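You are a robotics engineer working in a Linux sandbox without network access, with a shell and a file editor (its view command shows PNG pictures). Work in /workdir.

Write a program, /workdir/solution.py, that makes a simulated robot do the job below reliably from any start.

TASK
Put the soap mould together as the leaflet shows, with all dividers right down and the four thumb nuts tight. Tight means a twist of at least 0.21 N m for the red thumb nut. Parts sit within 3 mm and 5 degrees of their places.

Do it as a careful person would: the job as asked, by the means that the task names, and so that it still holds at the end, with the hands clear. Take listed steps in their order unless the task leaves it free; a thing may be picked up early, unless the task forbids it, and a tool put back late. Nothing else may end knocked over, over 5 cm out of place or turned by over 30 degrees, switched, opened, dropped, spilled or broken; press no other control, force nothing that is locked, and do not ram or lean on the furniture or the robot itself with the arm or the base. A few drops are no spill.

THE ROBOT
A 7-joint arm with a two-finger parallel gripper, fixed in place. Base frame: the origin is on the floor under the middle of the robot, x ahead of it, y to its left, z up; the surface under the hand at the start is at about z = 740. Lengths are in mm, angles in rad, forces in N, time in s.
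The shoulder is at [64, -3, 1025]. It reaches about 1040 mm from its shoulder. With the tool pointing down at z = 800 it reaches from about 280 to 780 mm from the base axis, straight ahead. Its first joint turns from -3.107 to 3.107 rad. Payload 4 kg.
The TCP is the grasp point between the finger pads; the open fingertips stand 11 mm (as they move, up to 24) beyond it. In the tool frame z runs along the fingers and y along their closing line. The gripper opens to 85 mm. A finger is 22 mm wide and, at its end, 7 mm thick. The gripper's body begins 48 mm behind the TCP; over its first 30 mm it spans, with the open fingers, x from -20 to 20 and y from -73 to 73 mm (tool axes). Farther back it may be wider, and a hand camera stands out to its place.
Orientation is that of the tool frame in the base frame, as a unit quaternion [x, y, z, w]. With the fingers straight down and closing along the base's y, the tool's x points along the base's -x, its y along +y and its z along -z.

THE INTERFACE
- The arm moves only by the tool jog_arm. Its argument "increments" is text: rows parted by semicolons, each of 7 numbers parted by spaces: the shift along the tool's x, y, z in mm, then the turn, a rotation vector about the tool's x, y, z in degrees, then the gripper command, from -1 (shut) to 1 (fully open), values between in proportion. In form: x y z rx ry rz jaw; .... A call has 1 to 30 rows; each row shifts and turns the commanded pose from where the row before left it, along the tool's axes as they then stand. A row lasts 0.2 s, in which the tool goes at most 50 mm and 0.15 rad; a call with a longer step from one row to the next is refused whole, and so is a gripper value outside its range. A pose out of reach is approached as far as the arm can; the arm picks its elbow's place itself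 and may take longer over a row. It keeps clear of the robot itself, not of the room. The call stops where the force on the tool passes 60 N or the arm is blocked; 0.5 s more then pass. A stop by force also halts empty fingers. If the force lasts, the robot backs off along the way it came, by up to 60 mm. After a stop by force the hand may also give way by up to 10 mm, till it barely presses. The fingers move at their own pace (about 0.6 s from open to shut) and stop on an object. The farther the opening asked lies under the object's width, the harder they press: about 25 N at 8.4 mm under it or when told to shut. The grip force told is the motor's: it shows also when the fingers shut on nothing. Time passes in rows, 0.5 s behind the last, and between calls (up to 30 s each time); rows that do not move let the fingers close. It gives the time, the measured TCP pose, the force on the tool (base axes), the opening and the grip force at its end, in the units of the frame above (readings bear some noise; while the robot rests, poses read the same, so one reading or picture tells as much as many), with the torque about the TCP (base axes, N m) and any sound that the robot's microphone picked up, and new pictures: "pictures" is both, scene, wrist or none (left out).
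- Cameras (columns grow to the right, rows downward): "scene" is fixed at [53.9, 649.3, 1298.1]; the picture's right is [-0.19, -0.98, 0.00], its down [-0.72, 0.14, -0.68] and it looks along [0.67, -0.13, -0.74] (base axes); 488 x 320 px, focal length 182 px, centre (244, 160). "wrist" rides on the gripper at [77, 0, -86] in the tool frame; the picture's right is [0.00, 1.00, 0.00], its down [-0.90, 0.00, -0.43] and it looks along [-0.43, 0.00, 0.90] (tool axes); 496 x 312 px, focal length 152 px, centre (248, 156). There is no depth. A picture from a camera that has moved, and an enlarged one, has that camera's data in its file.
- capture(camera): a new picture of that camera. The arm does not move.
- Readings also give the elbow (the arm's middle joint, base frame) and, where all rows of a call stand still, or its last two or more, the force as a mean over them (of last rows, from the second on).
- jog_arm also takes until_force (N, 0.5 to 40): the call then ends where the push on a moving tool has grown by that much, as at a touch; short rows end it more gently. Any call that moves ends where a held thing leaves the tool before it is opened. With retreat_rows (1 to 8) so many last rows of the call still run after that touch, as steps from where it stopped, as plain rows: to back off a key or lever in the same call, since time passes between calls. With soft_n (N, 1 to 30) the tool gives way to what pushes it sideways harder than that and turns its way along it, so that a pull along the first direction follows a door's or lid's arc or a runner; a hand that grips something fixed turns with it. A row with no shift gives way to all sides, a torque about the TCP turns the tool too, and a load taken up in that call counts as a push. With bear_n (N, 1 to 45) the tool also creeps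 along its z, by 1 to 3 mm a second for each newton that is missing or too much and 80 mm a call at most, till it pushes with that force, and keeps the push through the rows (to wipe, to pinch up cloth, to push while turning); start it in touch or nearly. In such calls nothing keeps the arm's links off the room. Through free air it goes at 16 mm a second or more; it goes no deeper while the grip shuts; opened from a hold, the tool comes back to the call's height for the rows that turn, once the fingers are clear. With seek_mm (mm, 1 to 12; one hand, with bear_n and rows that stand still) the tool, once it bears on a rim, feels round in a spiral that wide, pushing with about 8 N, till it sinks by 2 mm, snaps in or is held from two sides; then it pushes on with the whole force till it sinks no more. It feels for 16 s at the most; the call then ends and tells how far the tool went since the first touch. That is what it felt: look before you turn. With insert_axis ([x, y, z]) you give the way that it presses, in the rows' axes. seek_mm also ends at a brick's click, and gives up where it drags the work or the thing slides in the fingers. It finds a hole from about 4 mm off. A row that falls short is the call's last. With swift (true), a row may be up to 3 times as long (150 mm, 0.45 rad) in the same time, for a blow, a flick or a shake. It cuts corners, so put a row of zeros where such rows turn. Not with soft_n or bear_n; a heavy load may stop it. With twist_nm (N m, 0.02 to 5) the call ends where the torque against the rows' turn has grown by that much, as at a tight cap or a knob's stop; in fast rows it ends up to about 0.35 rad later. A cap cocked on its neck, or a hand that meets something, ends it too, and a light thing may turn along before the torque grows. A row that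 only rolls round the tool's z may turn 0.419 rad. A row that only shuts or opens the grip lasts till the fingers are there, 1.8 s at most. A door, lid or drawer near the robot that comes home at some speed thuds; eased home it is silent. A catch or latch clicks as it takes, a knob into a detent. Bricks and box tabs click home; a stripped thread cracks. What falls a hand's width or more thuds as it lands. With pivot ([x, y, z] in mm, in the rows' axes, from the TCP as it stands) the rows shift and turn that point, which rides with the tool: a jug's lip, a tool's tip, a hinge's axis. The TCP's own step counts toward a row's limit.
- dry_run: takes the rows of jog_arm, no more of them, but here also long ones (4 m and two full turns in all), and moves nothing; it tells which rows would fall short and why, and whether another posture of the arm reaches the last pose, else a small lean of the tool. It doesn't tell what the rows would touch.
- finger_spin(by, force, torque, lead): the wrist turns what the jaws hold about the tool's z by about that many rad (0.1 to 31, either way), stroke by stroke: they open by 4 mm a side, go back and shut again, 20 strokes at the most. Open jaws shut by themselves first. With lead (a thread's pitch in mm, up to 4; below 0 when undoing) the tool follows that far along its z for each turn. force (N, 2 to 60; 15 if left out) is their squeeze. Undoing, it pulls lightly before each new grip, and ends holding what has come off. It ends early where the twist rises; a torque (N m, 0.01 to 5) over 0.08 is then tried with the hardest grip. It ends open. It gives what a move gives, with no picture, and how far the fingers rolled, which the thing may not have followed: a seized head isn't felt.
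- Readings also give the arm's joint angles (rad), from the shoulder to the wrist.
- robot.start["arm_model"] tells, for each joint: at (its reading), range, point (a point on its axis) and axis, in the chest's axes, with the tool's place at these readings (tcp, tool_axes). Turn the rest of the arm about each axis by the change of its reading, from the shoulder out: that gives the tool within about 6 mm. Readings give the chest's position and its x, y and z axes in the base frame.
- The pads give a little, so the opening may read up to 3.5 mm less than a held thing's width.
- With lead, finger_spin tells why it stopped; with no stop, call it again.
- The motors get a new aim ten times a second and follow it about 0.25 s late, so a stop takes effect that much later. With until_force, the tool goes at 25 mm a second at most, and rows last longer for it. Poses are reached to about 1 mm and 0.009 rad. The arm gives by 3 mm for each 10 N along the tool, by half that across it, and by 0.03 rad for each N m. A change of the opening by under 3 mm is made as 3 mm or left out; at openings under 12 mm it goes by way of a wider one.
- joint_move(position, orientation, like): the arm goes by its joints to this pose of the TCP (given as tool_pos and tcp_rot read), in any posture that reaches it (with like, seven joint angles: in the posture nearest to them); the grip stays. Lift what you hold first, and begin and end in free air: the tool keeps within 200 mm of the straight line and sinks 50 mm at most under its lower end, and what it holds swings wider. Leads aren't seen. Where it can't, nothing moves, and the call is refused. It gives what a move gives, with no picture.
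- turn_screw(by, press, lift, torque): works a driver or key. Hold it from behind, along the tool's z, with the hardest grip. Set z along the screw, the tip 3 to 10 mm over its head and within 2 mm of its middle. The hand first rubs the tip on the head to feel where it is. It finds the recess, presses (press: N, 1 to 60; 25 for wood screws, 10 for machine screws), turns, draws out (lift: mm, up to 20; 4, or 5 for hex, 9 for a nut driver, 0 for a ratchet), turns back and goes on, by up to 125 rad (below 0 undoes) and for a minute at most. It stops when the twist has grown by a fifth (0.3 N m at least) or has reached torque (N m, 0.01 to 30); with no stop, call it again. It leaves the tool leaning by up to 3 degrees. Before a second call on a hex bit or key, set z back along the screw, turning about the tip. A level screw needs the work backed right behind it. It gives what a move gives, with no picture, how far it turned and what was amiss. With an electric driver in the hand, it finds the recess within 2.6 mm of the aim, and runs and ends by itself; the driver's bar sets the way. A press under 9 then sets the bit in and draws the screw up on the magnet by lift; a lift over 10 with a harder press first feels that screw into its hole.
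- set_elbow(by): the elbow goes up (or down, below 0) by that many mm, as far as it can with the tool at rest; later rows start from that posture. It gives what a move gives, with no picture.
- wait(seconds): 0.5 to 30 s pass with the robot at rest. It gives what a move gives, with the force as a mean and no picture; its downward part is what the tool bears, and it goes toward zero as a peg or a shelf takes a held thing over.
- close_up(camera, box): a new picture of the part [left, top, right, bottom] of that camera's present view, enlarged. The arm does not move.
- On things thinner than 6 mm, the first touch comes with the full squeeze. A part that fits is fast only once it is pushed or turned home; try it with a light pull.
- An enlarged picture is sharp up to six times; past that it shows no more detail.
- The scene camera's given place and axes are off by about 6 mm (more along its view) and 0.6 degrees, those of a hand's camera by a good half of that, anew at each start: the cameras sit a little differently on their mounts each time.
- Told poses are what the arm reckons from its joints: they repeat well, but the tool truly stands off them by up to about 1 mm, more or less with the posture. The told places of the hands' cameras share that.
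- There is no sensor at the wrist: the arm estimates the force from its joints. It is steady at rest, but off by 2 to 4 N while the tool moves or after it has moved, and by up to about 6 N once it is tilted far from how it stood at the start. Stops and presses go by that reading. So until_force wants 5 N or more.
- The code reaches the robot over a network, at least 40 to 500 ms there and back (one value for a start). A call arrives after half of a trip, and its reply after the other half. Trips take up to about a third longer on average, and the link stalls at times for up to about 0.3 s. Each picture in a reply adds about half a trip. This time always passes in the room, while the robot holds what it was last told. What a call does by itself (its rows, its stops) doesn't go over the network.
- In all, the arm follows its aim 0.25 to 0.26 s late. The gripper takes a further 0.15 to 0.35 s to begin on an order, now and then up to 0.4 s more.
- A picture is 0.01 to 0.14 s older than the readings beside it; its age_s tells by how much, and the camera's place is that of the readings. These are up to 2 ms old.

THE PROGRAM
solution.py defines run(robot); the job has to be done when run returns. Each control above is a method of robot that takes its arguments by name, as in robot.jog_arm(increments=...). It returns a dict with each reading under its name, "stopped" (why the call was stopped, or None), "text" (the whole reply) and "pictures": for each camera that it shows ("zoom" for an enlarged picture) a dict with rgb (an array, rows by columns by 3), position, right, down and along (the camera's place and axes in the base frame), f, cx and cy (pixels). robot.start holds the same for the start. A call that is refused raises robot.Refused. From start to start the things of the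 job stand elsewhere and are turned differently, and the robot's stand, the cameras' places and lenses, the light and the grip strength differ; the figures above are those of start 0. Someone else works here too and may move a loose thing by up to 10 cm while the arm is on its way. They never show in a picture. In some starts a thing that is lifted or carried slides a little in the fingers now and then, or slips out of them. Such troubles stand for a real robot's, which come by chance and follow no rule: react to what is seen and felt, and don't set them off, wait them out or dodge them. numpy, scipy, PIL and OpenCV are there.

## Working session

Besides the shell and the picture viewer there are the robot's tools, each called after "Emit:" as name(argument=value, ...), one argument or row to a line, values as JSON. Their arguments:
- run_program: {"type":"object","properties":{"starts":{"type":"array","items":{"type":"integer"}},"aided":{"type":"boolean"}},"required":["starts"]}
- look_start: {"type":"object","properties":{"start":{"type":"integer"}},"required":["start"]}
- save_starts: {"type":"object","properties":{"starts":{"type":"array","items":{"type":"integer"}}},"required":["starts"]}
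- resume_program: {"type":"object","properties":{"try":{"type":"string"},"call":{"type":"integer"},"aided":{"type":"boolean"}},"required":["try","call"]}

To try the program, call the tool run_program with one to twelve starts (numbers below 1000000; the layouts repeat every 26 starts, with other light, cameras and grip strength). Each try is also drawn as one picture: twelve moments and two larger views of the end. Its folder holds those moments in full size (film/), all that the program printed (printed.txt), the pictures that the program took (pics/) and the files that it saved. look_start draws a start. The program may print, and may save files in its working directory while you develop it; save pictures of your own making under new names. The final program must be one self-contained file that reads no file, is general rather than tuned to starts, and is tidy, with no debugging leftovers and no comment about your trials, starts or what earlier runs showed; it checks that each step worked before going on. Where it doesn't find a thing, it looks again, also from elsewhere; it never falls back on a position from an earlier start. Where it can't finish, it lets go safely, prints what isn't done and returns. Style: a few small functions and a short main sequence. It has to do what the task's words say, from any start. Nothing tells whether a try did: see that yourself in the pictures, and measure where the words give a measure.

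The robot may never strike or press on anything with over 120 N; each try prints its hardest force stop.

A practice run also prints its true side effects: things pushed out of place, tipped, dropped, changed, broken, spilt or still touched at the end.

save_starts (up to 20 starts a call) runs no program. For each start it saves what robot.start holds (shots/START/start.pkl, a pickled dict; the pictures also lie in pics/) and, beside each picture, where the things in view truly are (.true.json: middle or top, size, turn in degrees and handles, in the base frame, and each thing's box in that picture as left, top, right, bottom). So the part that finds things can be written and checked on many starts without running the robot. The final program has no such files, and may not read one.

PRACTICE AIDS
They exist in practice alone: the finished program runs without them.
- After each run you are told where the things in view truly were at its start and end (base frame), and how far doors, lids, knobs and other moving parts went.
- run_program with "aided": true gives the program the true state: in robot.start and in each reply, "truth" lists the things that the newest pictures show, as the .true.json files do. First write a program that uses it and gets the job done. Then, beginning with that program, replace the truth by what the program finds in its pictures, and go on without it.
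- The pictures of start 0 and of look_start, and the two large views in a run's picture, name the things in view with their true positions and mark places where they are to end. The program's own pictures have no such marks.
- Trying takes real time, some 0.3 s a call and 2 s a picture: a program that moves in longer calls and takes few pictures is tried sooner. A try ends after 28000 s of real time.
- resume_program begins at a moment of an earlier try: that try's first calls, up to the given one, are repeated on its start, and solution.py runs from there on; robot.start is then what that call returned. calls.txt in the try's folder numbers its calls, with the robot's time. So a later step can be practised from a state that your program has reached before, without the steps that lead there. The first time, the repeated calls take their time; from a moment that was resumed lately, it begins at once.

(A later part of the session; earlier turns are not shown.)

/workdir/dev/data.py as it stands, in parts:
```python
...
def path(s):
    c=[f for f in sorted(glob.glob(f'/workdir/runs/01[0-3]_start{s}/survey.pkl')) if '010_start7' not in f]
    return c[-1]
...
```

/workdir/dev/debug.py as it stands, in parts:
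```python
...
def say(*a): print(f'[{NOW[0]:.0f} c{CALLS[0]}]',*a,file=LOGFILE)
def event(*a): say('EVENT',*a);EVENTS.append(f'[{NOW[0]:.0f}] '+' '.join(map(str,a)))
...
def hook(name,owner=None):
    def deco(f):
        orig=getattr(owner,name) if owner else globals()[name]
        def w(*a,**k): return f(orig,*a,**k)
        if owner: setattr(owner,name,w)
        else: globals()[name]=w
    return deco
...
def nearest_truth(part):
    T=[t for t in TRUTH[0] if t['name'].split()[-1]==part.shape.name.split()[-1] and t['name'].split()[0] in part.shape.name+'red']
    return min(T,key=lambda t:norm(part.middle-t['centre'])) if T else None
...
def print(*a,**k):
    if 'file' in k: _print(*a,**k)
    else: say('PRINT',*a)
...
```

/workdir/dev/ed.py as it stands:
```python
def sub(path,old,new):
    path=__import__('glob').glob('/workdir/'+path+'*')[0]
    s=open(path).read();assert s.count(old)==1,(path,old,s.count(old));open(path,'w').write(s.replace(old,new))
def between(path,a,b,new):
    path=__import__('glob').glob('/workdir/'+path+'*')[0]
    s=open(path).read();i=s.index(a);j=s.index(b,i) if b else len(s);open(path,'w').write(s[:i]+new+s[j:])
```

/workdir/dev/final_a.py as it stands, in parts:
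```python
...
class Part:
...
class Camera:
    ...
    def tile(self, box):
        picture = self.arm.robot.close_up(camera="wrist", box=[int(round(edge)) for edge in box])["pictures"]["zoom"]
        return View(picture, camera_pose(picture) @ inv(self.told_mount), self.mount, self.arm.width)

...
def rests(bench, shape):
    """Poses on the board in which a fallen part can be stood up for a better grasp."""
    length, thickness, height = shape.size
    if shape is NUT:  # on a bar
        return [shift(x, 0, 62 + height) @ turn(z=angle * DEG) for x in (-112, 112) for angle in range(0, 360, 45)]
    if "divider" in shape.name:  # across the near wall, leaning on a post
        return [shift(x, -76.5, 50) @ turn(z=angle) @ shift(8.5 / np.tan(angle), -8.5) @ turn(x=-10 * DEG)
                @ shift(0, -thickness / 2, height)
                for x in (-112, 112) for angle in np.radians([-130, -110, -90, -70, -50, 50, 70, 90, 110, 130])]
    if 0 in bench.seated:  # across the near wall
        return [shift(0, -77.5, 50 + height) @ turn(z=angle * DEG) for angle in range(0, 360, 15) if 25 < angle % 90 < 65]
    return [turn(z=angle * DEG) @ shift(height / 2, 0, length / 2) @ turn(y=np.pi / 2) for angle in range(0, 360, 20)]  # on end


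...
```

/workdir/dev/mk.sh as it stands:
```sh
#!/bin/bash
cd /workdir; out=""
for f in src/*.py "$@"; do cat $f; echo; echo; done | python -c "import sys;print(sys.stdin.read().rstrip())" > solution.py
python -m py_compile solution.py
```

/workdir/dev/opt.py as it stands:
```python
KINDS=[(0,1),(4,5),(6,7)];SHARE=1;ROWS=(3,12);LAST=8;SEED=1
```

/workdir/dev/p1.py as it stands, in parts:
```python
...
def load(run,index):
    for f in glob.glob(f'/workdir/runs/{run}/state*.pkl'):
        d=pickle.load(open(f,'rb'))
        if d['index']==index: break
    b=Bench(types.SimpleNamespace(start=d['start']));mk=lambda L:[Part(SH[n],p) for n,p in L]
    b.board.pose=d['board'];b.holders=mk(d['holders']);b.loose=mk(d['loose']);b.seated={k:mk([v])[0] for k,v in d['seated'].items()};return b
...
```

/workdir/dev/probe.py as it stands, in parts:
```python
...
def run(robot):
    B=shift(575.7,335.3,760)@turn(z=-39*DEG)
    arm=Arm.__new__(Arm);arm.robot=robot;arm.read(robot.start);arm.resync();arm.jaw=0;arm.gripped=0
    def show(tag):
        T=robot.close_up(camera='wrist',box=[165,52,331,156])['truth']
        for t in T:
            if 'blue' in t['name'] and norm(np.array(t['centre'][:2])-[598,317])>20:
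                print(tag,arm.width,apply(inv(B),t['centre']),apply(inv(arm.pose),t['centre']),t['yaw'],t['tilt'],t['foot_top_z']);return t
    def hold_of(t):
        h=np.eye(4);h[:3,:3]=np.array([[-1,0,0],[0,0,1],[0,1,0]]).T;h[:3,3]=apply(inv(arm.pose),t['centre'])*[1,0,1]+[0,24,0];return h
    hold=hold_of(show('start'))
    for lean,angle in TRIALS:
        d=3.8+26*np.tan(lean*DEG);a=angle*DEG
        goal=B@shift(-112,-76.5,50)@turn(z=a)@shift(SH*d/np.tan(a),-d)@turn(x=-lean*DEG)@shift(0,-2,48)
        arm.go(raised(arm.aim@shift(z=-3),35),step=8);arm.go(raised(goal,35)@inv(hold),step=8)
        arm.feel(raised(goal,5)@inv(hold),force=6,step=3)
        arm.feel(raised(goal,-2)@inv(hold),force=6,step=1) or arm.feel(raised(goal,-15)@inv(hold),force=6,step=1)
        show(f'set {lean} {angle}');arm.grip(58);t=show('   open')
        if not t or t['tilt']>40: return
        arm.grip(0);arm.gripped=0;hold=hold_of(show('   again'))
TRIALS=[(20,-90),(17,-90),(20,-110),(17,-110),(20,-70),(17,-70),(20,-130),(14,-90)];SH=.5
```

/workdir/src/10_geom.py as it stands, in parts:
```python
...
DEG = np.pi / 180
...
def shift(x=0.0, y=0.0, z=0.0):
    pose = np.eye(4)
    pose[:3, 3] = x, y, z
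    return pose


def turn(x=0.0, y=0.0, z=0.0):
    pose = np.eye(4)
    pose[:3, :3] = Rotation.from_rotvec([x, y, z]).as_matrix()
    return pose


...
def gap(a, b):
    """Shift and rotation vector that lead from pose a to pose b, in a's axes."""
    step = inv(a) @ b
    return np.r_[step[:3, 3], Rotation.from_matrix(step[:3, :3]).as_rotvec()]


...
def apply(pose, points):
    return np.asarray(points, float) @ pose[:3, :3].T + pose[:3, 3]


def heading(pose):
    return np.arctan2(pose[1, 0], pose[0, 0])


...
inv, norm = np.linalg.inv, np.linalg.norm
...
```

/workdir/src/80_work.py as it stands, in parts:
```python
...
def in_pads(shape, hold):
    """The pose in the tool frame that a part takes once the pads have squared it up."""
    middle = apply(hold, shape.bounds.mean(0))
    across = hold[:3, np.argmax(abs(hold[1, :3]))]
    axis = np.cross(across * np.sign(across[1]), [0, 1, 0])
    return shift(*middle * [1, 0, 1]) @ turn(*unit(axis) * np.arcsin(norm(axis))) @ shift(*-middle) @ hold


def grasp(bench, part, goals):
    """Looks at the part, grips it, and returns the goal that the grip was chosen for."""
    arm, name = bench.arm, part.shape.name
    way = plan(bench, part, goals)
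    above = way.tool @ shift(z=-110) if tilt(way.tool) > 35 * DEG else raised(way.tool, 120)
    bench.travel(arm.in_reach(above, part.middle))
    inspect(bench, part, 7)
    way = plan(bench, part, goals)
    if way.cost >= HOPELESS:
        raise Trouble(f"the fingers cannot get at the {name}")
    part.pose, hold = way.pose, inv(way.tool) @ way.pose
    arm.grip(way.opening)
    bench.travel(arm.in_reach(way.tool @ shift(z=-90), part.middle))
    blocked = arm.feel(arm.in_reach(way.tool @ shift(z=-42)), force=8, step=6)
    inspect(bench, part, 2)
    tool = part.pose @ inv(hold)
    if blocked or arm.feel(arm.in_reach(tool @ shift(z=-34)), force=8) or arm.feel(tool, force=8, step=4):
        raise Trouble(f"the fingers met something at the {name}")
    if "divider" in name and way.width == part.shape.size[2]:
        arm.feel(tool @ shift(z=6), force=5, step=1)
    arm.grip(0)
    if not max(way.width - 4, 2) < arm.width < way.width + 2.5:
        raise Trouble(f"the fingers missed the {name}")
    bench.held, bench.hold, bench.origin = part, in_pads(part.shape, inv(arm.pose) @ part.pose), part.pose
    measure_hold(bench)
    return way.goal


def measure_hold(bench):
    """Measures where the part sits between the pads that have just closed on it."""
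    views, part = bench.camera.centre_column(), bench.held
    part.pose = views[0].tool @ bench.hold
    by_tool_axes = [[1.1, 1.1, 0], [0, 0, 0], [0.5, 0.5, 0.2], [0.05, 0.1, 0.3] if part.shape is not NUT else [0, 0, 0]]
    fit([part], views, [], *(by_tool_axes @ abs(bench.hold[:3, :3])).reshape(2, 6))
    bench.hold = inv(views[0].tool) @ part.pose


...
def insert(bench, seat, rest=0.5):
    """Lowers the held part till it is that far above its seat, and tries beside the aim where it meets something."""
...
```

View /workdir/v1.png

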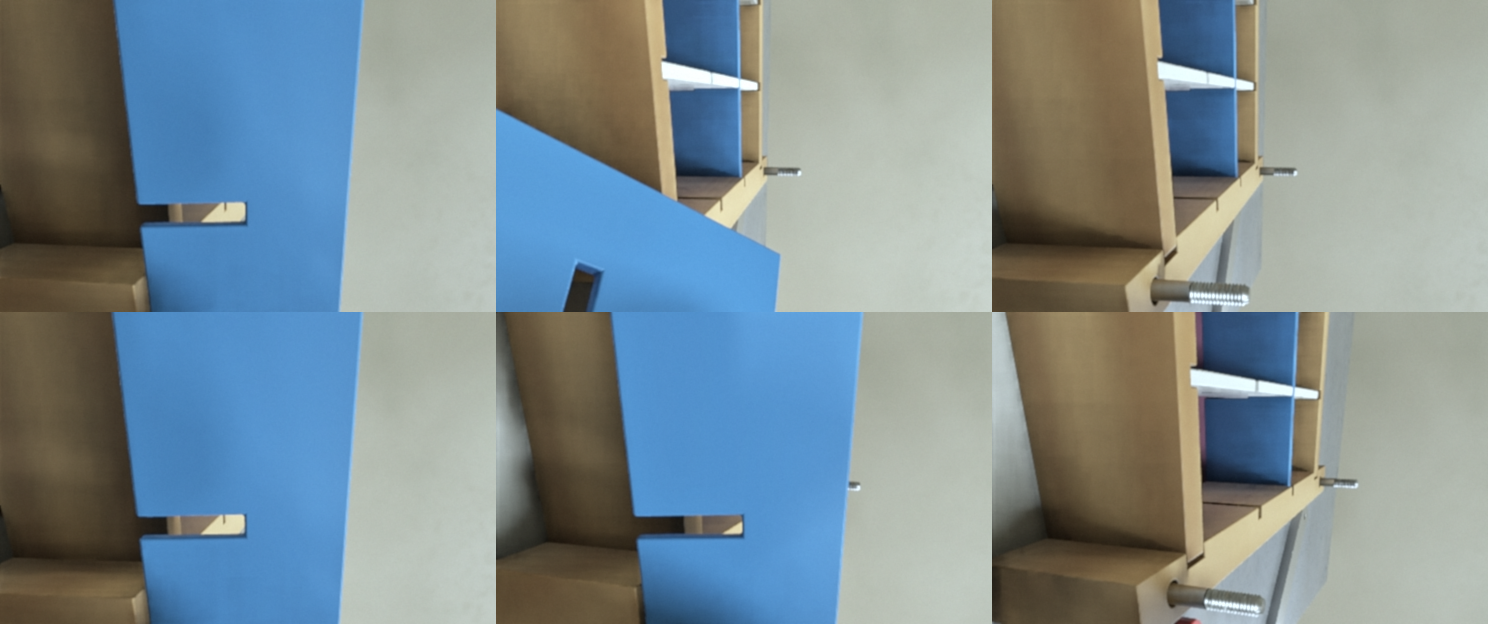

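```bash
cd /workdir; python - <<'EOF'
import pickle,glob,re,numpy as np
np.set_printoptions(suppress=True,precision=1,linewidth=200)
for d in sorted(glob.glob('runs/03[0-6]_*')+glob.glob('runs/02*')):
    fs=sorted(glob.glob(d+'/state*.pkl'),key=lambda f:int(re.findall(r'state(\d+)',f)[0]))
    S=[pickle.load(open(f,'rb')) for f in fs]
    for i,s in enumerate(S):
        for n,p in s['loose']:
            q=np.linalg.inv(s['board'])@p
            if 'divider' in n and q[2,3]>90 and abs(q[2,2])>.9:
                nxt=S[i+1]['index'] if i+1<len(S) else None
                print(d[5:],s['calls'],n[:5],q[:3,3],'yaw %.0f'%np.degrees(np.arctan2(q[1,0],q[0,0])),'lean %.0f'%np.degrees(np.arccos(q[2,2])),'ok' if nxt!=s['index'] else 'FAIL')
EOF
```

```text
023_start28 796 white [ -0.5 -77.7  98.8] yaw -45 lean 0 ok
023_start28 992 blue  [  0.5 -78.1  99.2] yaw -120 lean 1 FAIL
023_start28 1196 blue  [ -0.1 -77.8  98.9] yaw -60 lean 1 ok
023_start28 1254 blue  [  0.5 -78.   99.5] yaw -60 lean 1 FAIL
023_start28 1315 blue  [  0.1 -77.5  99.3] yaw -59 lean 1 ok
023_start28 1366 blue  [  0.6 -77.5  98.6] yaw -59 lean 1 FAIL
023_start28 1421 blue  [ -0.  -77.3  98.9] yaw -59 lean 1 ok
023_start38 668 white [ -0.1 -78.1  98.4] yaw 60 lean 1 ok
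028_start15 572 white [ -0.3 -77.5 103.9] yaw -150 lean 0 FAIL
028_start26 412 white [ -0.2 -78.1  98.4] yaw 45 lean 1 FAIL
028_start26 505 white [  0.  -77.2  98.7] yaw 45 lean 0 ok
028_start26 889 blue  [ -0.1 -77.6  98.5] yaw -135 lean 1 ok
028_start30 503 blue  [  0.1 -77.3 129.7] yaw 30 lean 0 FAIL
028_start30 661 blue  [  0.1 -78.4  98.1] yaw 45 lean 1 FAIL
028_start34 1049 blue  [  0.3 -77.7 100. ] yaw -120 lean 1 ok
028_start36 445 white [ -0.1 -77.4  97.5] yaw -60 lean 1 FAIL
028_start36 895 blue  [  0.1 -77.1  97.9] yaw -120 lean 1 ok
028_start7 503 white [ -0.5 -77.5  98.1] yaw -135 lean 1 ok
028_start7 698 blue  [ -0.8 -77.3  97.9] yaw 120 lean 0 ok
034_start14 707 white [-108.9  -74.4   97.4] yaw 70 lean 10 ok
034_start14 903 blue  [117.9 -72.1  97.8] yaw 50 lean 9 ok
034_start15 502 white [-114.5  -76.1   97.5] yaw -90 lean 10 ok
034_start15 699 blue  [-114.4  -76.8   97.6] yaw -90 lean 10 ok
034_start20 621 white [-113.7  -77.    98.9] yaw -90 lean 10 ok
034_start20 814 blue  [-108.9  -74.6   97.7] yaw 70 lean 10 FAIL
034_start20 1172 blue  [-114.2  -76.3   98.2] yaw -90 lean 10 ok
034_start28 628 white [-119.1  -72.1   97.8] yaw -50 lean 10 ok
034_start28 825 blue  [-109.6  -77.2   97.7] yaw 90 lean 9 FAIL
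034_start28 923 blue  [-119.   -72.4   98.1] yaw -50 lean 10 FAIL
034_start28 1021 blue  [-115.4  -73.4   97.6] yaw -70 lean 10 ok
034_start30 560 white [118.7 -73.1  97.5] yaw 50 lean 10 ok
034_start30 757 blue  [118.7 -72.5  96.7] yaw 50 lean 10 ok
034_start35 612 white [-118.3  -72.5   97.1] yaw -50 lean 10 ok
034_start35 811 blue  [-118.3  -73.1   97.4] yaw -50 lean 10 ok
```

```bash
cd /workdir; sed -i 's/^TRIALS=.*/TRIALS=[(3,-90),(5,-90),(6.5,-90),(8,-90),(9.5,-90),(11,-90),(13,-90)];SH=.5/' dev/probe.py; cat src/10_geom.py src/20* src/30* dev/probe.py > solution.py
```

```text
(no output)
```

Emit:
resume_program(
  try="037_start213",
  call=540,
  aided=true,
)

```text
start 213: the program ran to its end; ended at 809 s after 19 calls; force stops 0; side effects: sm board is still touched; picture: runs/042_start213/film.png
truly, at the start (base frame, mm): soap mould board middle [576.0, 335.0, 788.0], turned -39.0 degrees; long mould wall middle [359.0, 637.0, 765.0], turned -35.0 degrees; short mould wall middle [308.0, 510.0, 765.0], turned -53.0 degrees; long mould wall middle [323.0, 577.0, 765.0], turned -49.0 degrees; short mould wall middle [283.0, 467.0, 765.0], turned -45.0 degrees; white divider middle [794.0, 161.0, 772.0], turned -27.0 degrees; blue divider middle [760.0, 93.0, 772.0], turned -27.0 degrees; clamp bar middle [215.0, 461.0, 746.0], turned -50.0 degrees; white divider middle [811.0, 195.0, 772.0], turned -27.0 degrees; blue divider middle [777.0, 127.0, 772.0], turned -27.0 degrees; clamp bar middle [680.0, -14.0, 746.0], turned -175.0 degrees; red thumb nut middle [347.0, 325.0, 748.0], turned -129.0 degrees; red thumb nut middle [483.0, 203.0, 748.0], turned 133.0 degrees; red thumb nut middle [406.0, 253.0, 748.0], turned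 66.0 degrees; red thumb nut middle [451.0, 151.0, 748.0], turned 171.0 degrees
truly, at the end (base frame, mm): soap mould board middle [576.0, 335.0, 788.0], turned -39.0 degrees; long mould wall middle [527.0, 276.0, 785.0], turned 141.0 degrees; short mould wall middle [650.0, 276.0, 785.0], turned -129.0 degrees; long mould wall middle [623.0, 395.0, 785.0], turned -39.0 degrees; short mould wall middle [501.0, 397.0, 785.0], turned 51.0 degrees; white divider middle [589.0, 354.0, 784.0], turned 141.0 degrees; blue divider middle [598.0, 317.0, 784.0], turned 51.0 degrees; clamp bar middle [215.0, 461.0, 746.0], turned -50.0 degrees; white divider middle [561.0, 319.0, 784.0], turned -39.0 degrees; blue divider middle [382.0, 397.0, 753.0], turned -178.0 degrees; clamp bar middle [680.0, -14.0, 746.0], turned -175.0 degrees; red thumb nut middle [483.0, 203.0, 748.0], turned 133.0 degrees; red thumb nut middle [451.0, 151.0, 748.0], turned 171.0 degrees; soap mould leaflet middle [732.0, 515.0, 873.0], turned -48.0 degrees; divider holder middle [787.0, 145.0, 751.0], turned -27.0 degrees
start 48.2 [-118.4  -75.7   74. ] [31.5 -0.2 19.4] 51.0 9 [810.0, 858.0]
set 3 -90 47.9 [-117.8  -76.5   74. ] [31.5 -0.4 19.9] 51.0 2 [809.0, 859.0]
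   open 58.0 [-116.4  -76.6   74. ] [31.3  0.5 20.4] 51.0 5 [810.0, 858.0]
   again 0.0 [-189.4  -73.9   -7. ] [ 34.3 -84.3 -47.8] -178.0 96 [740.0, 767.0]
set 5 -90 0.0 [-189.4  -73.9   -7. ] [  37.   -72.5 -113.8] -178.0 96 [740.0, 767.0]
   open 56.9 [-189.4  -73.9   -7. ] [  36.4  -77.6 -114.9] -178.0 96 [740.0, 767.0]
```

```bash
cd /workdir; sed -i 's/^TRIALS=.*/TRIALS=[(5,-90),(6.5,-90),(8,-90),(9.5,-90),(11,-90),(13,-90),(16,-90),(20,-90)];SH=.5/; s/        arm.grip(0);arm.gripped=0;hold/        arm.go(arm.aim@shift(z=4*(lean==5)));arm.grip(0);arm.gripped=0;hold/' dev/probe.py; cat src/10_geom.py src/20* src/30* dev/probe.py > solution.py
```

```text
(no output)
```

Emit:
resume_program(
  try="037_start213",
  call=540,
  aided=true,
)

```text
start 213: the program ran to its end; ended at 806 s after 20 calls; force stops 0; side effects: none; picture: runs/043_start213/film.png
truly, at the start (base frame, mm): soap mould board middle [576.0, 335.0, 788.0], turned -39.0 degrees; long mould wall middle [359.0, 637.0, 765.0], turned -35.0 degrees; short mould wall middle [308.0, 510.0, 765.0], turned -53.0 degrees; long mould wall middle [323.0, 577.0, 765.0], turned -49.0 degrees; short mould wall middle [283.0, 467.0, 765.0], turned -45.0 degrees; white divider middle [794.0, 161.0, 772.0], turned -27.0 degrees; blue divider middle [760.0, 93.0, 772.0], turned -27.0 degrees; clamp bar middle [215.0, 461.0, 746.0], turned -50.0 degrees; white divider middle [811.0, 195.0, 772.0], turned -27.0 degrees; blue divider middle [777.0, 127.0, 772.0], turned -27.0 degrees; clamp bar middle [680.0, -14.0, 746.0], turned -175.0 degrees; red thumb nut middle [347.0, 325.0, 748.0], turned -129.0 degrees; red thumb nut middle [483.0, 203.0, 748.0], turned 133.0 degrees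; red thumb nut middle [406.0, 253.0, 748.0], turned 66.0 degrees; red thumb nut middle [451.0, 151.0, 748.0], turned 171.0 degrees
truly, at the end (base frame, mm): soap mould board middle [576.0, 335.0, 788.0], turned -39.0 degrees; long mould wall middle [527.0, 276.0, 785.0], turned 141.0 degrees; short mould wall middle [650.0, 276.0, 785.0], turned -129.0 degrees; long mould wall middle [623.0, 395.0, 785.0], turned -39.0 degrees; short mould wall middle [501.0, 397.0, 785.0], turned 51.0 degrees; white divider middle [589.0, 354.0, 784.0], turned 141.0 degrees; blue divider middle [598.0, 317.0, 784.0], turned 51.0 degrees; clamp bar middle [215.0, 461.0, 746.0], turned -50.0 degrees; white divider middle [561.0, 319.0, 784.0], turned -39.0 degrees; blue divider middle [399.0, 442.0, 743.0], turned 82.0 degrees; clamp bar middle [680.0, -14.0, 746.0], turned -175.0 degrees; red thumb nut middle [483.0, 203.0, 748.0], turned 133.0 degrees; red thumb nut middle [406.0, 253.0, 748.0], turned 66.0 degrees; red thumb nut middle [451.0, 151.0, 748.0], turned 171.0 degrees; soap mould leaflet middle [732.0, 515.0, 873.0], turned -48.0 degrees; divider holder middle [787.0, 145.0, 751.0], turned -27.0 degrees
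start 48.2 [-118.4  -75.7   74. ] [31.5 -0.2 19.4] 51.0 9 [810.0, 858.0]
set 5 -90 47.9 [-117.8  -76.5   74. ] [31.2 -0.2 19.5] 51.0 4 [810.0, 859.0]
   open 58.0 [-116.4  -76.6   74. ] [31.1  0.7 21.2] 51.0 8 [810.0, 858.0]
   again 47.9 [-116.4  -76.6   74. ] [31.7  0.6 17.5] 51.0 8 [810.0, 858.0]
set 6.5 -90 47.9 [-118.4  -75.7   74. ] [32.4  0.4 17.3] 51.0 9 [809.0, 859.0]
   open 58.0 [-202.1  -26.4  -16. ] [ 81.5 -98.4 -55.8] 83.0 87 [740.0, 748.0]
```

```bash
cd /workdir; cat > /tmp/e.py <<'EOF'
import sys; sys.path.insert(0,'dev')
from ed import *
sub('src/75','''    if "divider" in shape.name:  # across the near wall, leaning on a post
        return [shift(x, -76.5, 50) @ turn(z=angle) @ shift(8.5 / np.tan(angle), -8.5) @ turn(x=-10 * DEG)''',
'''    if "divider" in shape.name:  # across the near wall, leaning on a post so little that the foot does not slide away
        return [shift(x, -76.5, 50) @ turn(z=angle) @ shift(5.4 / np.tan(angle), -5.4) @ turn(x=-4.5 * DEG)''')
sub('src/80','''    if "divider" in name and way.width == part.shape.size[2]:
        arm.feel''','''    edgewise = "divider" in name and way.width == part.shape.size[2]
    if edgewise:
        arm.feel''')
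sub('src/80','''    bench.held, bench.hold, bench.origin = part, in_pads(part.shape, inv(arm.pose) @ part.pose), part.pose
    measure_hold(bench)
''','''    hold = inv(arm.pose) @ part.pose
    bench.held, bench.hold, bench.origin = part, hold if edgewise else in_pads(part.shape, hold), part.pose
    measure_hold(bench, roll=2 if edgewise else 0.05)
''')
sub('src/80','''def measure_hold(bench):
    """Measures where the part sits between the pads that have just closed on it."""''','''def measure_hold(bench, roll):
    """Measures where the part sits between the pads that have just closed on it, and may have left it rolled so far."""''')
sub('src/80','[0.05, 0.1, 0.3] if part','[roll, 0.1, 0.3] if part')
EOF
python /tmp/e.py
cat >> dev/debug.py <<'EOF'
@hook('let_go')
def _(o,bench):
    part=bench.held
    if 'divider' in part.shape.name and bench.arm.gripped>30:
        est=Part(part.shape,bench.arm.pose@bench.hold);TRUTH[0]=[];bench.camera.tile([165,52,331,156]);t=nearest_truth(est)
        o(bench);TRUTH[0]=[];bench.camera.tile([100,20,400,200]);u=nearest_truth(est)
        event('rest',part.shape.name,apply(inv(bench.board.pose),est.middle).round(1),'yaw',round((heading(est.pose)-heading(bench.board.pose))/DEG),'lean %.1f'%(np.arccos(est.pose[2,2])/DEG),
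              t and ('err',((np.array(t['centre'])-est.middle)@est.pose[:3,:3]).round(1),t['tilt']),'after',u and (u['tilt'],u['foot_top_z']))
    else: o(bench)
@hook('measure_hold')
def _(o,bench,roll):
    h=bench.hold;o(bench,roll)
    if roll>1: say('  EDGEHOLD',(gap(h,bench.hold)/U),'roll %.1f'%(np.arcsin(bench.hold[2,2])/DEG),QS[-1])
EOF
echo 'KINDS=[(4,),(5,),(6,),(7,)];SHARE=1;ROWS=(1,10);LAST=8;SEED=2' > dev/opt.py; dev/mk.sh dev/debug.py dev/drop.py dev/opt.py
```

```text
(no output)
```

Emit:
run_program(
  starts=[213,28,20,215,210,35],
  aided=true,
)

```text
start 213: the program ran to its end; ended at 1536 s after 1113 calls; force stops 0; side effects: none; picture: runs/044_start213/film.png
truly, at the start (base frame, mm): soap mould board middle [576.0, 335.0, 788.0], turned -39.0 degrees; long mould wall middle [359.0, 637.0, 765.0], turned -35.0 degrees; short mould wall middle [308.0, 510.0, 765.0], turned -53.0 degrees; long mould wall middle [323.0, 577.0, 765.0], turned -49.0 degrees; short mould wall middle [283.0, 467.0, 765.0], turned -45.0 degrees; white divider middle [794.0, 161.0, 772.0], turned -27.0 degrees; blue divider middle [760.0, 93.0, 772.0], turned -27.0 degrees; clamp bar middle [215.0, 461.0, 746.0], turned -50.0 degrees; white divider middle [811.0, 195.0, 772.0], turned -27.0 degrees; blue divider middle [777.0, 127.0, 772.0], turned -27.0 degrees; clamp bar middle [680.0, -14.0, 746.0], turned -175.0 degrees; red thumb nut middle [347.0, 325.0, 748.0], turned -129.0 degrees; red thumb nut middle [483.0, 203.0, 748.0], turned 133.0 degrees; red thumb nut middle [406.0, 253.0, 748.0], turned 66.0 degrees; red thumb nut middle [451.0, 151.0, 748.0], turned 171.0 degrees
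truly, at the end (base frame, mm): soap mould board middle [576.0, 335.0, 788.0], turned -39.0 degrees; long mould wall middle [527.0, 277.0, 785.0], turned 141.0 degrees; short mould wall middle [651.0, 277.0, 785.0], turned -129.0 degrees; long mould wall middle [623.0, 396.0, 785.0], turned -39.0 degrees; short mould wall middle [501.0, 397.0, 785.0], turned 51.0 degrees; white divider middle [562.0, 319.0, 784.0], turned -39.0 degrees; blue divider middle [437.0, 350.0, 834.0], turned -130.0 degrees; clamp bar middle [215.0, 461.0, 746.0], turned -50.0 degrees; white divider middle [590.0, 354.0, 784.0], turned -39.0 degrees; blue divider middle [600.0, 319.0, 784.0], turned 51.0 degrees; clamp bar middle [680.0, -14.0, 746.0], turned -175.0 degrees; red thumb nut middle [347.0, 325.0, 748.0], turned -129.0 degrees; red thumb nut middle [483.0, 203.0, 748.0], turned 133.0 degrees; red thumb nut middle [406.0, 253.0, 748.0], turned 66.0 degrees; red thumb nut middle [451.0, 151.0, 748.0], turned 171.0 degrees
seated [0, 1, 2, 3, 4, 5, 6] sim 1535.8 real 1316

start 28: the program ran to its end; ended at 1725 s after 939 calls; force stops 0; side effects: none; picture: runs/044_start28/film.png
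truly, at the start (base frame, mm): soap mould board middle [462.0, 432.0, 788.0], turned -45.0 degrees; long mould wall middle [232.0, 774.0, 765.0], turned -35.0 degrees; short mould wall middle [194.0, 622.0, 765.0], turned -43.0 degrees; long mould wall middle [241.0, 656.0, 765.0], turned -50.0 degrees; short mould wall middle [145.0, 595.0, 765.0], turned -60.0 degrees; white divider middle [726.0, 276.0, 772.0], turned -64.0 degrees; blue divider middle [658.0, 243.0, 772.0], turned -64.0 degrees; clamp bar middle [78.0, 534.0, 746.0], turned -34.0 degrees; white divider middle [760.0, 293.0, 772.0], turned -64.0 degrees; blue divider middle [692.0, 259.0, 772.0], turned -64.0 degrees; clamp bar middle [570.0, 110.0, 746.0], turned -79.0 degrees; red thumb nut middle [292.0, 353.0, 748.0], turned -166.0 degrees; red thumb nut middle [445.0, 251.0, 748.0], turned -139.0 degrees; red thumb nut middle [371.0, 298.0, 748.0], turned 43.0 degrees; red thumb nut middle [406.0, 136.0, 748.0], turned -89.0 degrees; divider holder middle [709.0, 268.0, 751.0], turned -64.0 degrees
truly, at the end (base frame, mm): soap mould board middle [462.0, 432.0, 788.0], turned -45.0 degrees; long mould wall middle [518.0, 486.0, 785.0], turned -45.0 degrees; short mould wall middle [396.0, 500.0, 785.0], turned 45.0 degrees; long mould wall middle [409.0, 377.0, 785.0], turned 135.0 degrees; short mould wall middle [531.0, 363.0, 785.0], turned -135.0 degrees; white divider middle [447.0, 416.0, 784.0], turned -45.0 degrees; blue divider middle [442.0, 453.0, 784.0], turned 45.0 degrees; clamp bar middle [78.0, 534.0, 746.0], turned -34.0 degrees; white divider middle [479.0, 448.0, 784.0], turned 135.0 degrees; blue divider middle [485.0, 410.0, 784.0], turned 45.0 degrees; clamp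 bar middle [570.0, 110.0, 746.0], turned -79.0 degrees; red thumb nut middle [297.0, 356.0, 748.0], turned 178.0 degrees; red thumb nut middle [445.0, 251.0, 748.0], turned -139.0 degrees; red thumb nut middle [371.0, 298.0, 748.0], turned 43.0 degrees; red thumb nut middle [406.0, 136.0, 748.0], turned -89.0 degrees
seated [0, 1, 2, 3, 4, 5, 6, 7] sim 1725.0 real 1414

start 20: the program ran to its end; ended at 1402 s after 1020 calls; force stops 0; side effects: none; picture: runs/044_start20/film.png
truly, at the start (base frame, mm): soap mould board middle [530.0, -210.0, 788.0], turned -93.0 degrees; long mould wall middle [661.0, 126.0, 765.0], turned -102.0 degrees; short mould wall middle [464.0, 98.0, 765.0], turned -86.0 degrees; long mould wall middle [536.0, 194.0, 765.0], turned -88.0 degrees; short mould wall middle [430.0, 80.0, 765.0], turned -90.0 degrees; white divider middle [592.0, -468.0, 772.0], turned -97.0 degrees; blue divider middle [516.0, -459.0, 772.0], turned -97.0 degrees; clamp bar middle [383.0, 68.0, 746.0], turned 94.0 degrees; white divider middle [629.0, -473.0, 772.0], turned -97.0 degrees; blue divider middle [554.0, -463.0, 772.0], turned -97.0 degrees; clamp bar middle [448.0, -495.0, 746.0], turned -87.0 degrees; red thumb nut middle [383.0, -155.0, 748.0], turned 117.0 degrees; red thumb nut middle [303.0, -167.0, 748.0], turned 151.0 degrees; red thumb nut middle [390.0, -229.0, 748.0], turned -75.0 degrees; red thumb nut middle [358.0, -337.0, 748.0], turned -25.0 degrees
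truly, at the end (base frame, mm): soap mould board middle [530.0, -210.0, 788.0], turned -93.0 degrees; long mould wall middle [453.0, -206.0, 785.0], turned 87.0 degrees; short mould wall middle [535.0, -115.0, 785.0], turned -3.0 degrees; long mould wall middle [607.0, -215.0, 785.0], turned -92.0 degrees; short mould wall middle [527.0, -306.0, 785.0], turned 177.0 degrees; white divider middle [554.0, -212.0, 784.0], turned -92.0 degrees; blue divider middle [530.0, -241.0, 784.0], turned 177.0 degrees; clamp bar middle [383.0, 68.0, 746.0], turned 94.0 degrees; white divider middle [509.0, -210.0, 784.0], turned 88.0 degrees; blue divider middle [532.0, -181.0, 784.0], turned -3.0 degrees; clamp bar middle [448.0, -495.0, 746.0], turned -87.0 degrees; red thumb nut middle [383.0, -155.0, 748.0], turned 117.0 degrees; red thumb nut middle [303.0, -167.0, 748.0], turned 151.0 degrees; red thumb nut middle [390.0, -229.0, 748.0], turned -75.0 degrees; red thumb nut middle [346.0, -335.0, 748.0], turned 21.0 degrees
seated [0, 1, 2, 3, 4, 5, 6, 7] sim 1401.6 real 1252

start 215: the program ran to its end; ended at 1085 s after 830 calls; force stops 0; side effects: none; picture: runs/044_start215/film.png
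truly, at the start (base frame, mm): soap mould board middle [576.0, 317.0, 788.0], turned -50.0 degrees; long mould wall middle [458.0, 761.0, 765.0], turned -37.0 degrees; short mould wall middle [300.0, 534.0, 765.0], turned -37.0 degrees; long mould wall middle [345.0, 565.0, 765.0], turned 131.0 degrees; short mould wall middle [286.0, 451.0, 765.0], turned -44.0 degrees; white divider middle [810.0, 144.0, 772.0], turned -52.0 degrees; blue divider middle [750.0, 97.0, 772.0], turned -52.0 degrees; clamp bar middle [261.0, 353.0, 746.0], turned -23.0 degrees; white divider middle [840.0, 167.0, 772.0], turned -52.0 degrees; blue divider middle [780.0, 121.0, 772.0], turned -52.0 degrees; clamp bar middle [679.0, -24.0, 746.0], turned 26.0 degrees; red thumb nut middle [332.0, 234.0, 748.0], turned 90.0 degrees; red thumb nut middle [427.0, 262.0, 748.0], turned -21.0 degrees; red thumb nut middle [377.0, 163.0, 748.0], turned 4.0 degrees; red thumb nut middle [486.0, 166.0, 748.0], turned -106.0 degrees; divider holder middle [795.0, 132.0, 751.0], turned -52.0 degrees
truly, at the end (base frame, mm): soap mould board middle [576.0, 317.0, 788.0], turned -50.0 degrees; long mould wall middle [635.0, 367.0, 785.0], turned -50.0 degrees; short mould wall middle [514.0, 390.0, 785.0], turned 41.0 degrees; long mould wall middle [519.0, 268.0, 785.0], turned 131.0 degrees; short mould wall middle [639.0, 244.0, 785.0], turned -139.0 degrees; white divider middle [765.0, 166.0, 764.0], turned -44.0 degrees; blue divider middle [730.0, 108.0, 772.0], turned -45.0 degrees; clamp bar middle [261.0, 353.0, 746.0], turned -23.0 degrees; white divider middle [593.0, 332.0, 784.0], turned -49.0 degrees; blue divider middle [753.0, 133.0, 772.0], turned -45.0 degrees; clamp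 bar middle [679.0, -24.0, 746.0], turned 26.0 degrees; red thumb nut middle [332.0, 234.0, 748.0], turned 90.0 degrees; red thumb nut middle [427.0, 262.0, 748.0], turned -21.0 degrees; red thumb nut middle [377.0, 163.0, 748.0], turned 4.0 degrees; red thumb nut middle [486.0, 166.0, 748.0], turned -106.0 degrees
seated [0, 1, 2, 3, 4] sim 1085.0 real 947

start 210: the program ran to its end; ended at 1077 s after 785 calls; force stops 0; side effects: none; picture: runs/044_start210/film.png
truly, at the start (base frame, mm): soap mould board middle [462.0, 431.0, 788.0], turned -45.0 degrees; long mould wall middle [232.0, 774.0, 765.0], turned -35.0 degrees; short mould wall middle [194.0, 622.0, 765.0], turned -44.0 degrees; long mould wall middle [241.0, 656.0, 765.0], turned -50.0 degrees; short mould wall middle [145.0, 595.0, 765.0], turned -60.0 degrees; white divider middle [726.0, 276.0, 772.0], turned -64.0 degrees; blue divider middle [658.0, 242.0, 772.0], turned -64.0 degrees; clamp bar middle [78.0, 534.0, 746.0], turned -34.0 degrees; white divider middle [760.0, 293.0, 772.0], turned -64.0 degrees; blue divider middle [692.0, 259.0, 772.0], turned -64.0 degrees; clamp bar middle [570.0, 109.0, 746.0], turned -79.0 degrees; red thumb nut middle [292.0, 353.0, 748.0], turned -166.0 degrees; red thumb nut middle [445.0, 251.0, 748.0], turned -139.0 degrees; red thumb nut middle [371.0, 298.0, 748.0], turned 43.0 degrees; red thumb nut middle [406.0, 136.0, 748.0], turned -89.0 degrees
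truly, at the end (base frame, mm): soap mould board middle [462.0, 431.0, 788.0], turned -45.0 degrees; long mould wall middle [516.0, 486.0, 785.0], turned -45.0 degrees; short mould wall middle [394.0, 500.0, 785.0], turned 45.0 degrees; long mould wall middle [408.0, 378.0, 785.0], turned 135.0 degrees; short mould wall middle [530.0, 364.0, 785.0], turned -135.0 degrees; white divider middle [597.0, 244.0, 752.0], turned -54.0 degrees; blue divider middle [663.0, 245.0, 772.0], turned -64.0 degrees; clamp bar middle [78.0, 534.0, 746.0], turned -34.0 degrees; white divider middle [478.0, 448.0, 784.0], turned 135.0 degrees; blue divider middle [696.0, 261.0, 772.0], turned -64.0 degrees; clamp bar middle [601.0, 112.0, 746.0], turned -75.0 degrees; red thumb nut middle [292.0, 353.0, 748.0], turned -166.0 degrees; red thumb nut middle [445.0, 251.0, 748.0], turned -139.0 degrees; red thumb nut middle [371.0, 298.0, 748.0], turned 43.0 degrees; red thumb nut middle [406.0, 136.0, 748.0], turned -89.0 degrees
seated [0, 1, 2, 3, 4] sim 1076.6 real 886

start 35: the program ran to its end; ended at 1453 s after 820 calls; force stops 0; side effects: none; picture: runs/044_start35/film.png
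truly, at the start (base frame, mm): soap mould board middle [458.0, 480.0, 788.0], turned -45.0 degrees; long mould wall middle [285.0, 756.0, 765.0], turned -47.0 degrees; short mould wall middle [233.0, 613.0, 765.0], turned -39.0 degrees; long mould wall middle [224.0, 728.0, 765.0], turned -51.0 degrees; short mould wall middle [187.0, 552.0, 765.0], turned -47.0 degrees; white divider middle [711.0, 280.0, 772.0], turned -37.0 degrees; blue divider middle [666.0, 220.0, 772.0], turned -37.0 degrees; clamp bar middle [148.0, 505.0, 746.0], turned 134.0 degrees; white divider middle [734.0, 311.0, 772.0], turned -37.0 degrees; blue divider middle [688.0, 250.0, 772.0], turned -37.0 degrees; clamp bar middle [508.0, 127.0, 746.0], turned 176.0 degrees; red thumb nut middle [241.0, 344.0, 748.0], turned 59.0 degrees; red thumb nut middle [324.0, 333.0, 748.0], turned -62.0 degrees; red thumb nut middle [298.0, 265.0, 748.0], turned -20.0 degrees; red thumb nut middle [366.0, 228.0, 748.0], turned 138.0 degrees
truly, at the end (base frame, mm): soap mould board middle [458.0, 480.0, 788.0], turned -45.0 degrees; long mould wall middle [513.0, 534.0, 785.0], turned -45.0 degrees; short mould wall middle [526.0, 412.0, 785.0], turned -136.0 degrees; long mould wall middle [404.0, 426.0, 785.0], turned 135.0 degrees; short mould wall middle [391.0, 549.0, 785.0], turned 45.0 degrees; white divider middle [442.0, 464.0, 784.0], turned -45.0 degrees; blue divider middle [437.0, 501.0, 784.0], turned 45.0 degrees; clamp bar middle [148.0, 505.0, 746.0], turned 134.0 degrees; white divider middle [474.0, 496.0, 784.0], turned -45.0 degrees; blue divider middle [480.0, 459.0, 784.0], turned 45.0 degrees; clamp bar middle [508.0, 127.0, 746.0], turned 176.0 degrees; red thumb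 nut middle [241.0, 344.0, 748.0], turned 59.0 degrees; red thumb nut middle [324.0, 333.0, 748.0], turned -62.0 degrees; red thumb nut middle [298.0, 265.0, 748.0], turned -20.0 degrees; red thumb nut middle [365.0, 225.0, 748.0], turned 134.0 degrees
seated [0, 1, 2, 3, 4, 5, 6, 7] sim 1453.1 real 1193
```

```bash
cd /workdir; for s in 213 28 20 215 210 35; do echo "== $s"; grep -v "text\|DROPPED" runs/044_start$s/events.txt | cut -c1-175; done
```

```text
== 213
[121] hold long wall changed [ 0.  -3.9  0. ] err [-0.9 -0.2 -0.5]
[320] hold short wall changed [ 0.3 -4.8 -0. ] err [-0.7 -0.6  0.1]
[448] lost 108 white divider found [(array([640., 101., 742.]), array([ 0.01, -1.  , -0.01]), array([ 0.6,  0.3, -0.4]))]
[476] hold white divider changed [-0.3 -3.6 -0.4] err [-0.5 -0.1 -0.8]
[570] rest white divider [-117.8  -76.1   74. ] yaw -90 lean 4.3 ('err', array([-0.4, -0.9, -0.3]), 5) after (9, [810.0, 858.0])
[593] trouble 5 the fingers missed the white divider
[727] lost 171 white divider found [(array([470., 323., 812.]), array([-0.01, -1.  , -0.01]), array([0.1, 0.3, 0.3]))]
[774] rest white divider [-116.8  -76.3   73.9] yaw -90 lean 4.7 ('err', array([-0.1,  0.3, -0.2]), 5) after (8, [810.0, 858.0])
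[797] trouble 5 the fingers missed the white divider
[997] lost 234 blue divider found [(array([616., 138., 742.]), array([0., 1., 0.]), array([-0.5,  0.7, -0.5]))]
[1123] rest blue divider [-116.6  -75.8   73. ] yaw -90 lean 4.3 ('err', array([-0.4, -0.7,  0.5]), 4) after (6, [810.0, 858.0])
[1148] trouble 7 the fingers missed the blue divider
[1209] trouble 7 the fingers met something at the blue divider
[1272] trouble 7 the fingers missed the blue divider
[1340] trouble 7 the fingers missed the blue divider
[1397] trouble 7 the fingers met something at the blue divider
[1463] trouble 7 the fingers missed the blue divider
[1529] trouble 7 the fingers missed the blue divider
[1529] STOPPED GAVE UP 7
== 28
[398] hold short wall changed [ 0.3 -5.1  0. ] err [ 0.5  0.8 -0.8]
[585] lost 108 white divider found [(array([708., 271., 772.]), array([-0.  ,  0.86,  0.52]), array([-0.1, -0.1, -0.6]))]
[633] hold white divider changed [-0.6 -3.   2.4] err [-2.8  0.   0.8]
[641] hold white divider changed [-0. -0.  0.] err [-2.9  0.1  1. ]
[680] placed 4 white divider True [ 2.1  0.8 -0.2 -0.1 -0.1 -0.2]
[766] hold white divider changed [  0.4 -14.4   3.6] err [-6.2 -0.4 -9.5]
[899] lost 177 blue divider found []
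[919] lost 196 white divider found [(array([267., 357., 754.]), array([ 0.12, -0.98, -0.15]), array([ 0.1, -0.7, -0.7]))]
[919] lost 200 thumb nut found []
[992] rest white divider [-119.1  -76.    74.4] yaw -50 lean 4.5 ('err', array([ 0.5, -0.4,  0.4]), 4) after (5, [810.0, 858.0])
[1204] lost 257 blue divider found [(array([570., 245., 749.]), array([ 0.11, -0.99, -0.02]), array([-0.7, -0.1, -1.1]))]
[1360] rest blue divider [119.4 -76.2  75. ] yaw 50 lean 4.2 ('err', array([ 0.4, -0.5, -0.1]), 4) after (8, [810.0, 858.0])
[1366] trouble 7 the blue divider is not where it was
[1430] trouble 7 the blue divider is not where it was
[1518] lost 319 blue divider found [(array([493., 294., 833.]), array([0.  , 0.13, 0.99]), array([-0.5, -0.5, -0.8]))]
[1641] lost 339 blue divider found [(array([437., 452., 826.]), array([0.44, 0.04, 0.9 ]), array([-0.7, -0.1, -0.5]))]
== 20
[457] lost 130 blue divider found []
[473] lost 149 white divider found [(array([ 496., -382.,  783.]), array([ 0.25, -0.93,  0.29]), array([-1.2, -1.7, -0.9]))]
[485] lost 153 clamp bar found [(array([ 447., -496.,  746.]), array([ 0.  , -0.01,  1.  ]), array([-1.3, -1.1, -0. ]))]
[547] rest white divider [-117.7  -76.1   75.2] yaw 270 lean 4.2 ('err', array([ 0.7, -1.2, -1. ]), 5) after (7, [810.0, 858.0])
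[579] hold white divider changed [-0.  0. -0.] err [-2.1 -0.5 -0.2]
[696] lost 211 blue divider found []
[712] lost 230 white divider found [(array([ 494., -388.,  790.]), array([ 0.28, -0.96,  0.02]), array([-1.1, -1.1, -0.4]))]
[733] trouble 5 the fingers met something at the white divider
[790] lost 254 blue divider found []
[816] trouble 5 the fingers met something at the white divider
[882] lost 293 blue divider found [(array([ 520., -461.,  771.]), array([ 0.  , -0.04,  1.  ]), array([ 1.2, -1.4, -0.9]))]
[930] rest white divider [-117.8  -76.4   75.4] yaw 270 lean 4.2 ('err', array([ 0.1, -1.2, -1.1]), 5) after (6, [810.0, 858.0])
[954] hold white divider changed [-1.1 -1.5  0.4] err [ 0.9  0.3 -0.5]
[1088] lost 346 blue divider found [(array([ 380., -396.,  742.]), array([-0.  , -1.  , -0.02]), array([-1.6, -1.2, -0.5])), (array([ 518., -461.,  771.]), array([0.  , 0.12, 
[1208] rest blue divider [-117.9  -75.5   75.2] yaw -70 lean 4.2 ('err', array([-0.1, -1. , -0.9]), 3) after (4, [810.0, 858.0])
[1295] lost 404 blue divider found [(array([ 486., -159.,  811.]), array([-0.02,  1.  , -0.01]), array([-0.9, -1.4, -1. ]))]
[1338] rest blue divider [-117.8  -76.7   75.3] yaw -70 lean 4.3 ('err', array([-0.5, -1.1, -1.2]), 4) after (6, [810.0, 858.0])
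== 215
[100] hold long wall changed [-0.  0. -0.] err [-0.6  1.5 -1.5]
[167] hold long wall changed [ 2.1 -1.2  1.2] err [-0.5  1.2 -0.7]
[286] hold short wall changed [-0.  0.  0.] err [ 0.3  1.9 -1.2]
[402] lost 110 white divider found [(array([790., 139., 772.]), array([-0.  ,  0.86,  0.51]), array([-0.6,  0.9, -0.8]))]
[539] trouble 5 the fingers missed the white divider
[603] trouble 5 the white divider is not where it was
[663] lost 173 white divider found [(array([804., 144., 785.]), array([ 0., -0.,  1.]), array([-1.3,  0.6, -1.2]))]
[690] trouble 5 the fingers missed the white divider
[744] lost 198 blue divider found [(array([777., 115., 771.]), array([-0.  ,  0.12,  0.99]), array([-1. ,  0.9, -0.6]))]
[769] trouble 5 the fingers missed the white divider
[836] trouble 5 the fingers missed the white divider
[900] trouble 5 the fingers missed the white divider
[960] lost 248 white divider found [(array([830., 163., 763.]), array([ 0.  , -1.  ,  0.01]), array([-0.6,  0.3, -1.3]))]
[960] drag white divider [830. 163. 763.] [ 0.   -1.    0.01]
[983] trouble 5 the white divider had to be drawn out first
[1048] lost 281 blue divider found [(array([729., 109., 771.]), array([ 0.  , -0.12,  0.99]), array([-0.7,  0.6, -0.8]))]
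[1058] lost 288 white divider found [(array([766., 167., 763.]), array([ 0.  , -1.  ,  0.02]), array([-0.7,  1.1, -1.1]))]
[1076] trouble 5 the fingers met something at the white divider
[1076] STOPPED GAVE UP 5
== 210
[464] lost 109 white divider found []
[550] trouble 5 the white divider is not to be found
[625] lost 177 blue divider found [(array([694., 263., 784.]), array([0.04, 0.01, 1.  ]), array([-2.4,  1.5, 11.9]))]
[625] lost 183 white divider found []
[625] trouble 5 the white divider is not to be found
[688] lost 220 white divider found []
[688] trouble 5 the white divider is not to be found
[766] lost 257 white divider found []
[766] trouble 5 the white divider is not to be found
[827] lost 284 white divider found []
[827] trouble 5 the white divider is not to be found
[903] lost 330 blue divider found []
[903] lost 340 white divider found []
[903] trouble 5 the white divider is not to be found
[979] lost 385 blue divider found [(array([663., 245., 773.]), array([-0.  ,  0.12,  0.99]), array([0.1, 0.3, 0.5]))]
[979] lost 389 white divider found []
[979] trouble 5 the white divider is not to be found
[1052] lost 426 white divider found [(array([574., 107., 733.]), array([ 0.02, -0.7 , -0.72]), array([   7.2, -112.9,  -41.1]))]
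[1052] drag white divider [574. 107. 733.] [ 0.02 -0.7  -0.72]
[1069] trouble 5 the white divider had to be drawn out first
[1069] STOPPED GAVE UP 5
== 35
[317] hold short wall changed [-0.3 -7.2 -0. ] err [-0.8 -0.5  0.4]
[568] lost 108 white divider found [(array([573., 227., 743.]), array([-0., -1.,  0.]), array([0.8, 0.2, 0.8]))]
[701] hold white divider changed [ 0.5 -0.  -0.1] err [-0.7  0.4 -0.5]
[720] rest white divider [106.2 -76.8  73.8] yaw -70 lean 4.2 ('err', array([-0.2, -0.2, -0.2]), 5) after (6, [810.0, 858.0])
[845] lost 159 white divider found [(array([419., 310., 783.]), array([0.4 , 0.9 , 0.18]), array([0.3, 0.1, 1.2]))]
[881] hold white divider changed [ 0.  0. -0.] err [-0.1  0.2 -0.1]
[900] rest white divider [-119.5  -77.1   73.4] yaw -50 lean 4.0 ('err', array([ 0.5,  0.1, -0.3]), 5) after (5, [810.0, 858.0])
[937] hold white divider changed [ 1.  -3.1  4.4] err [-0.8  0.   1. ]
[1109] lost 210 blue divider found [(array([630., 156., 743.]), array([-0.  , -1.  , -0.01]), array([ 0.4, -0.1,  0.6]))]
[1250] rest blue divider [-118.9  -77.1   74.1] yaw -50 lean 4.2 ('err', array([-0.3, -0.5, -0.6]), 4) after (5, [810.0, 858.0])
[1370] lost 265 blue divider found [(array([439., 488., 829.]), array([ 0.06, -0.46,  0.88]), array([ 0.4, -0.2,  0.7]))]
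```

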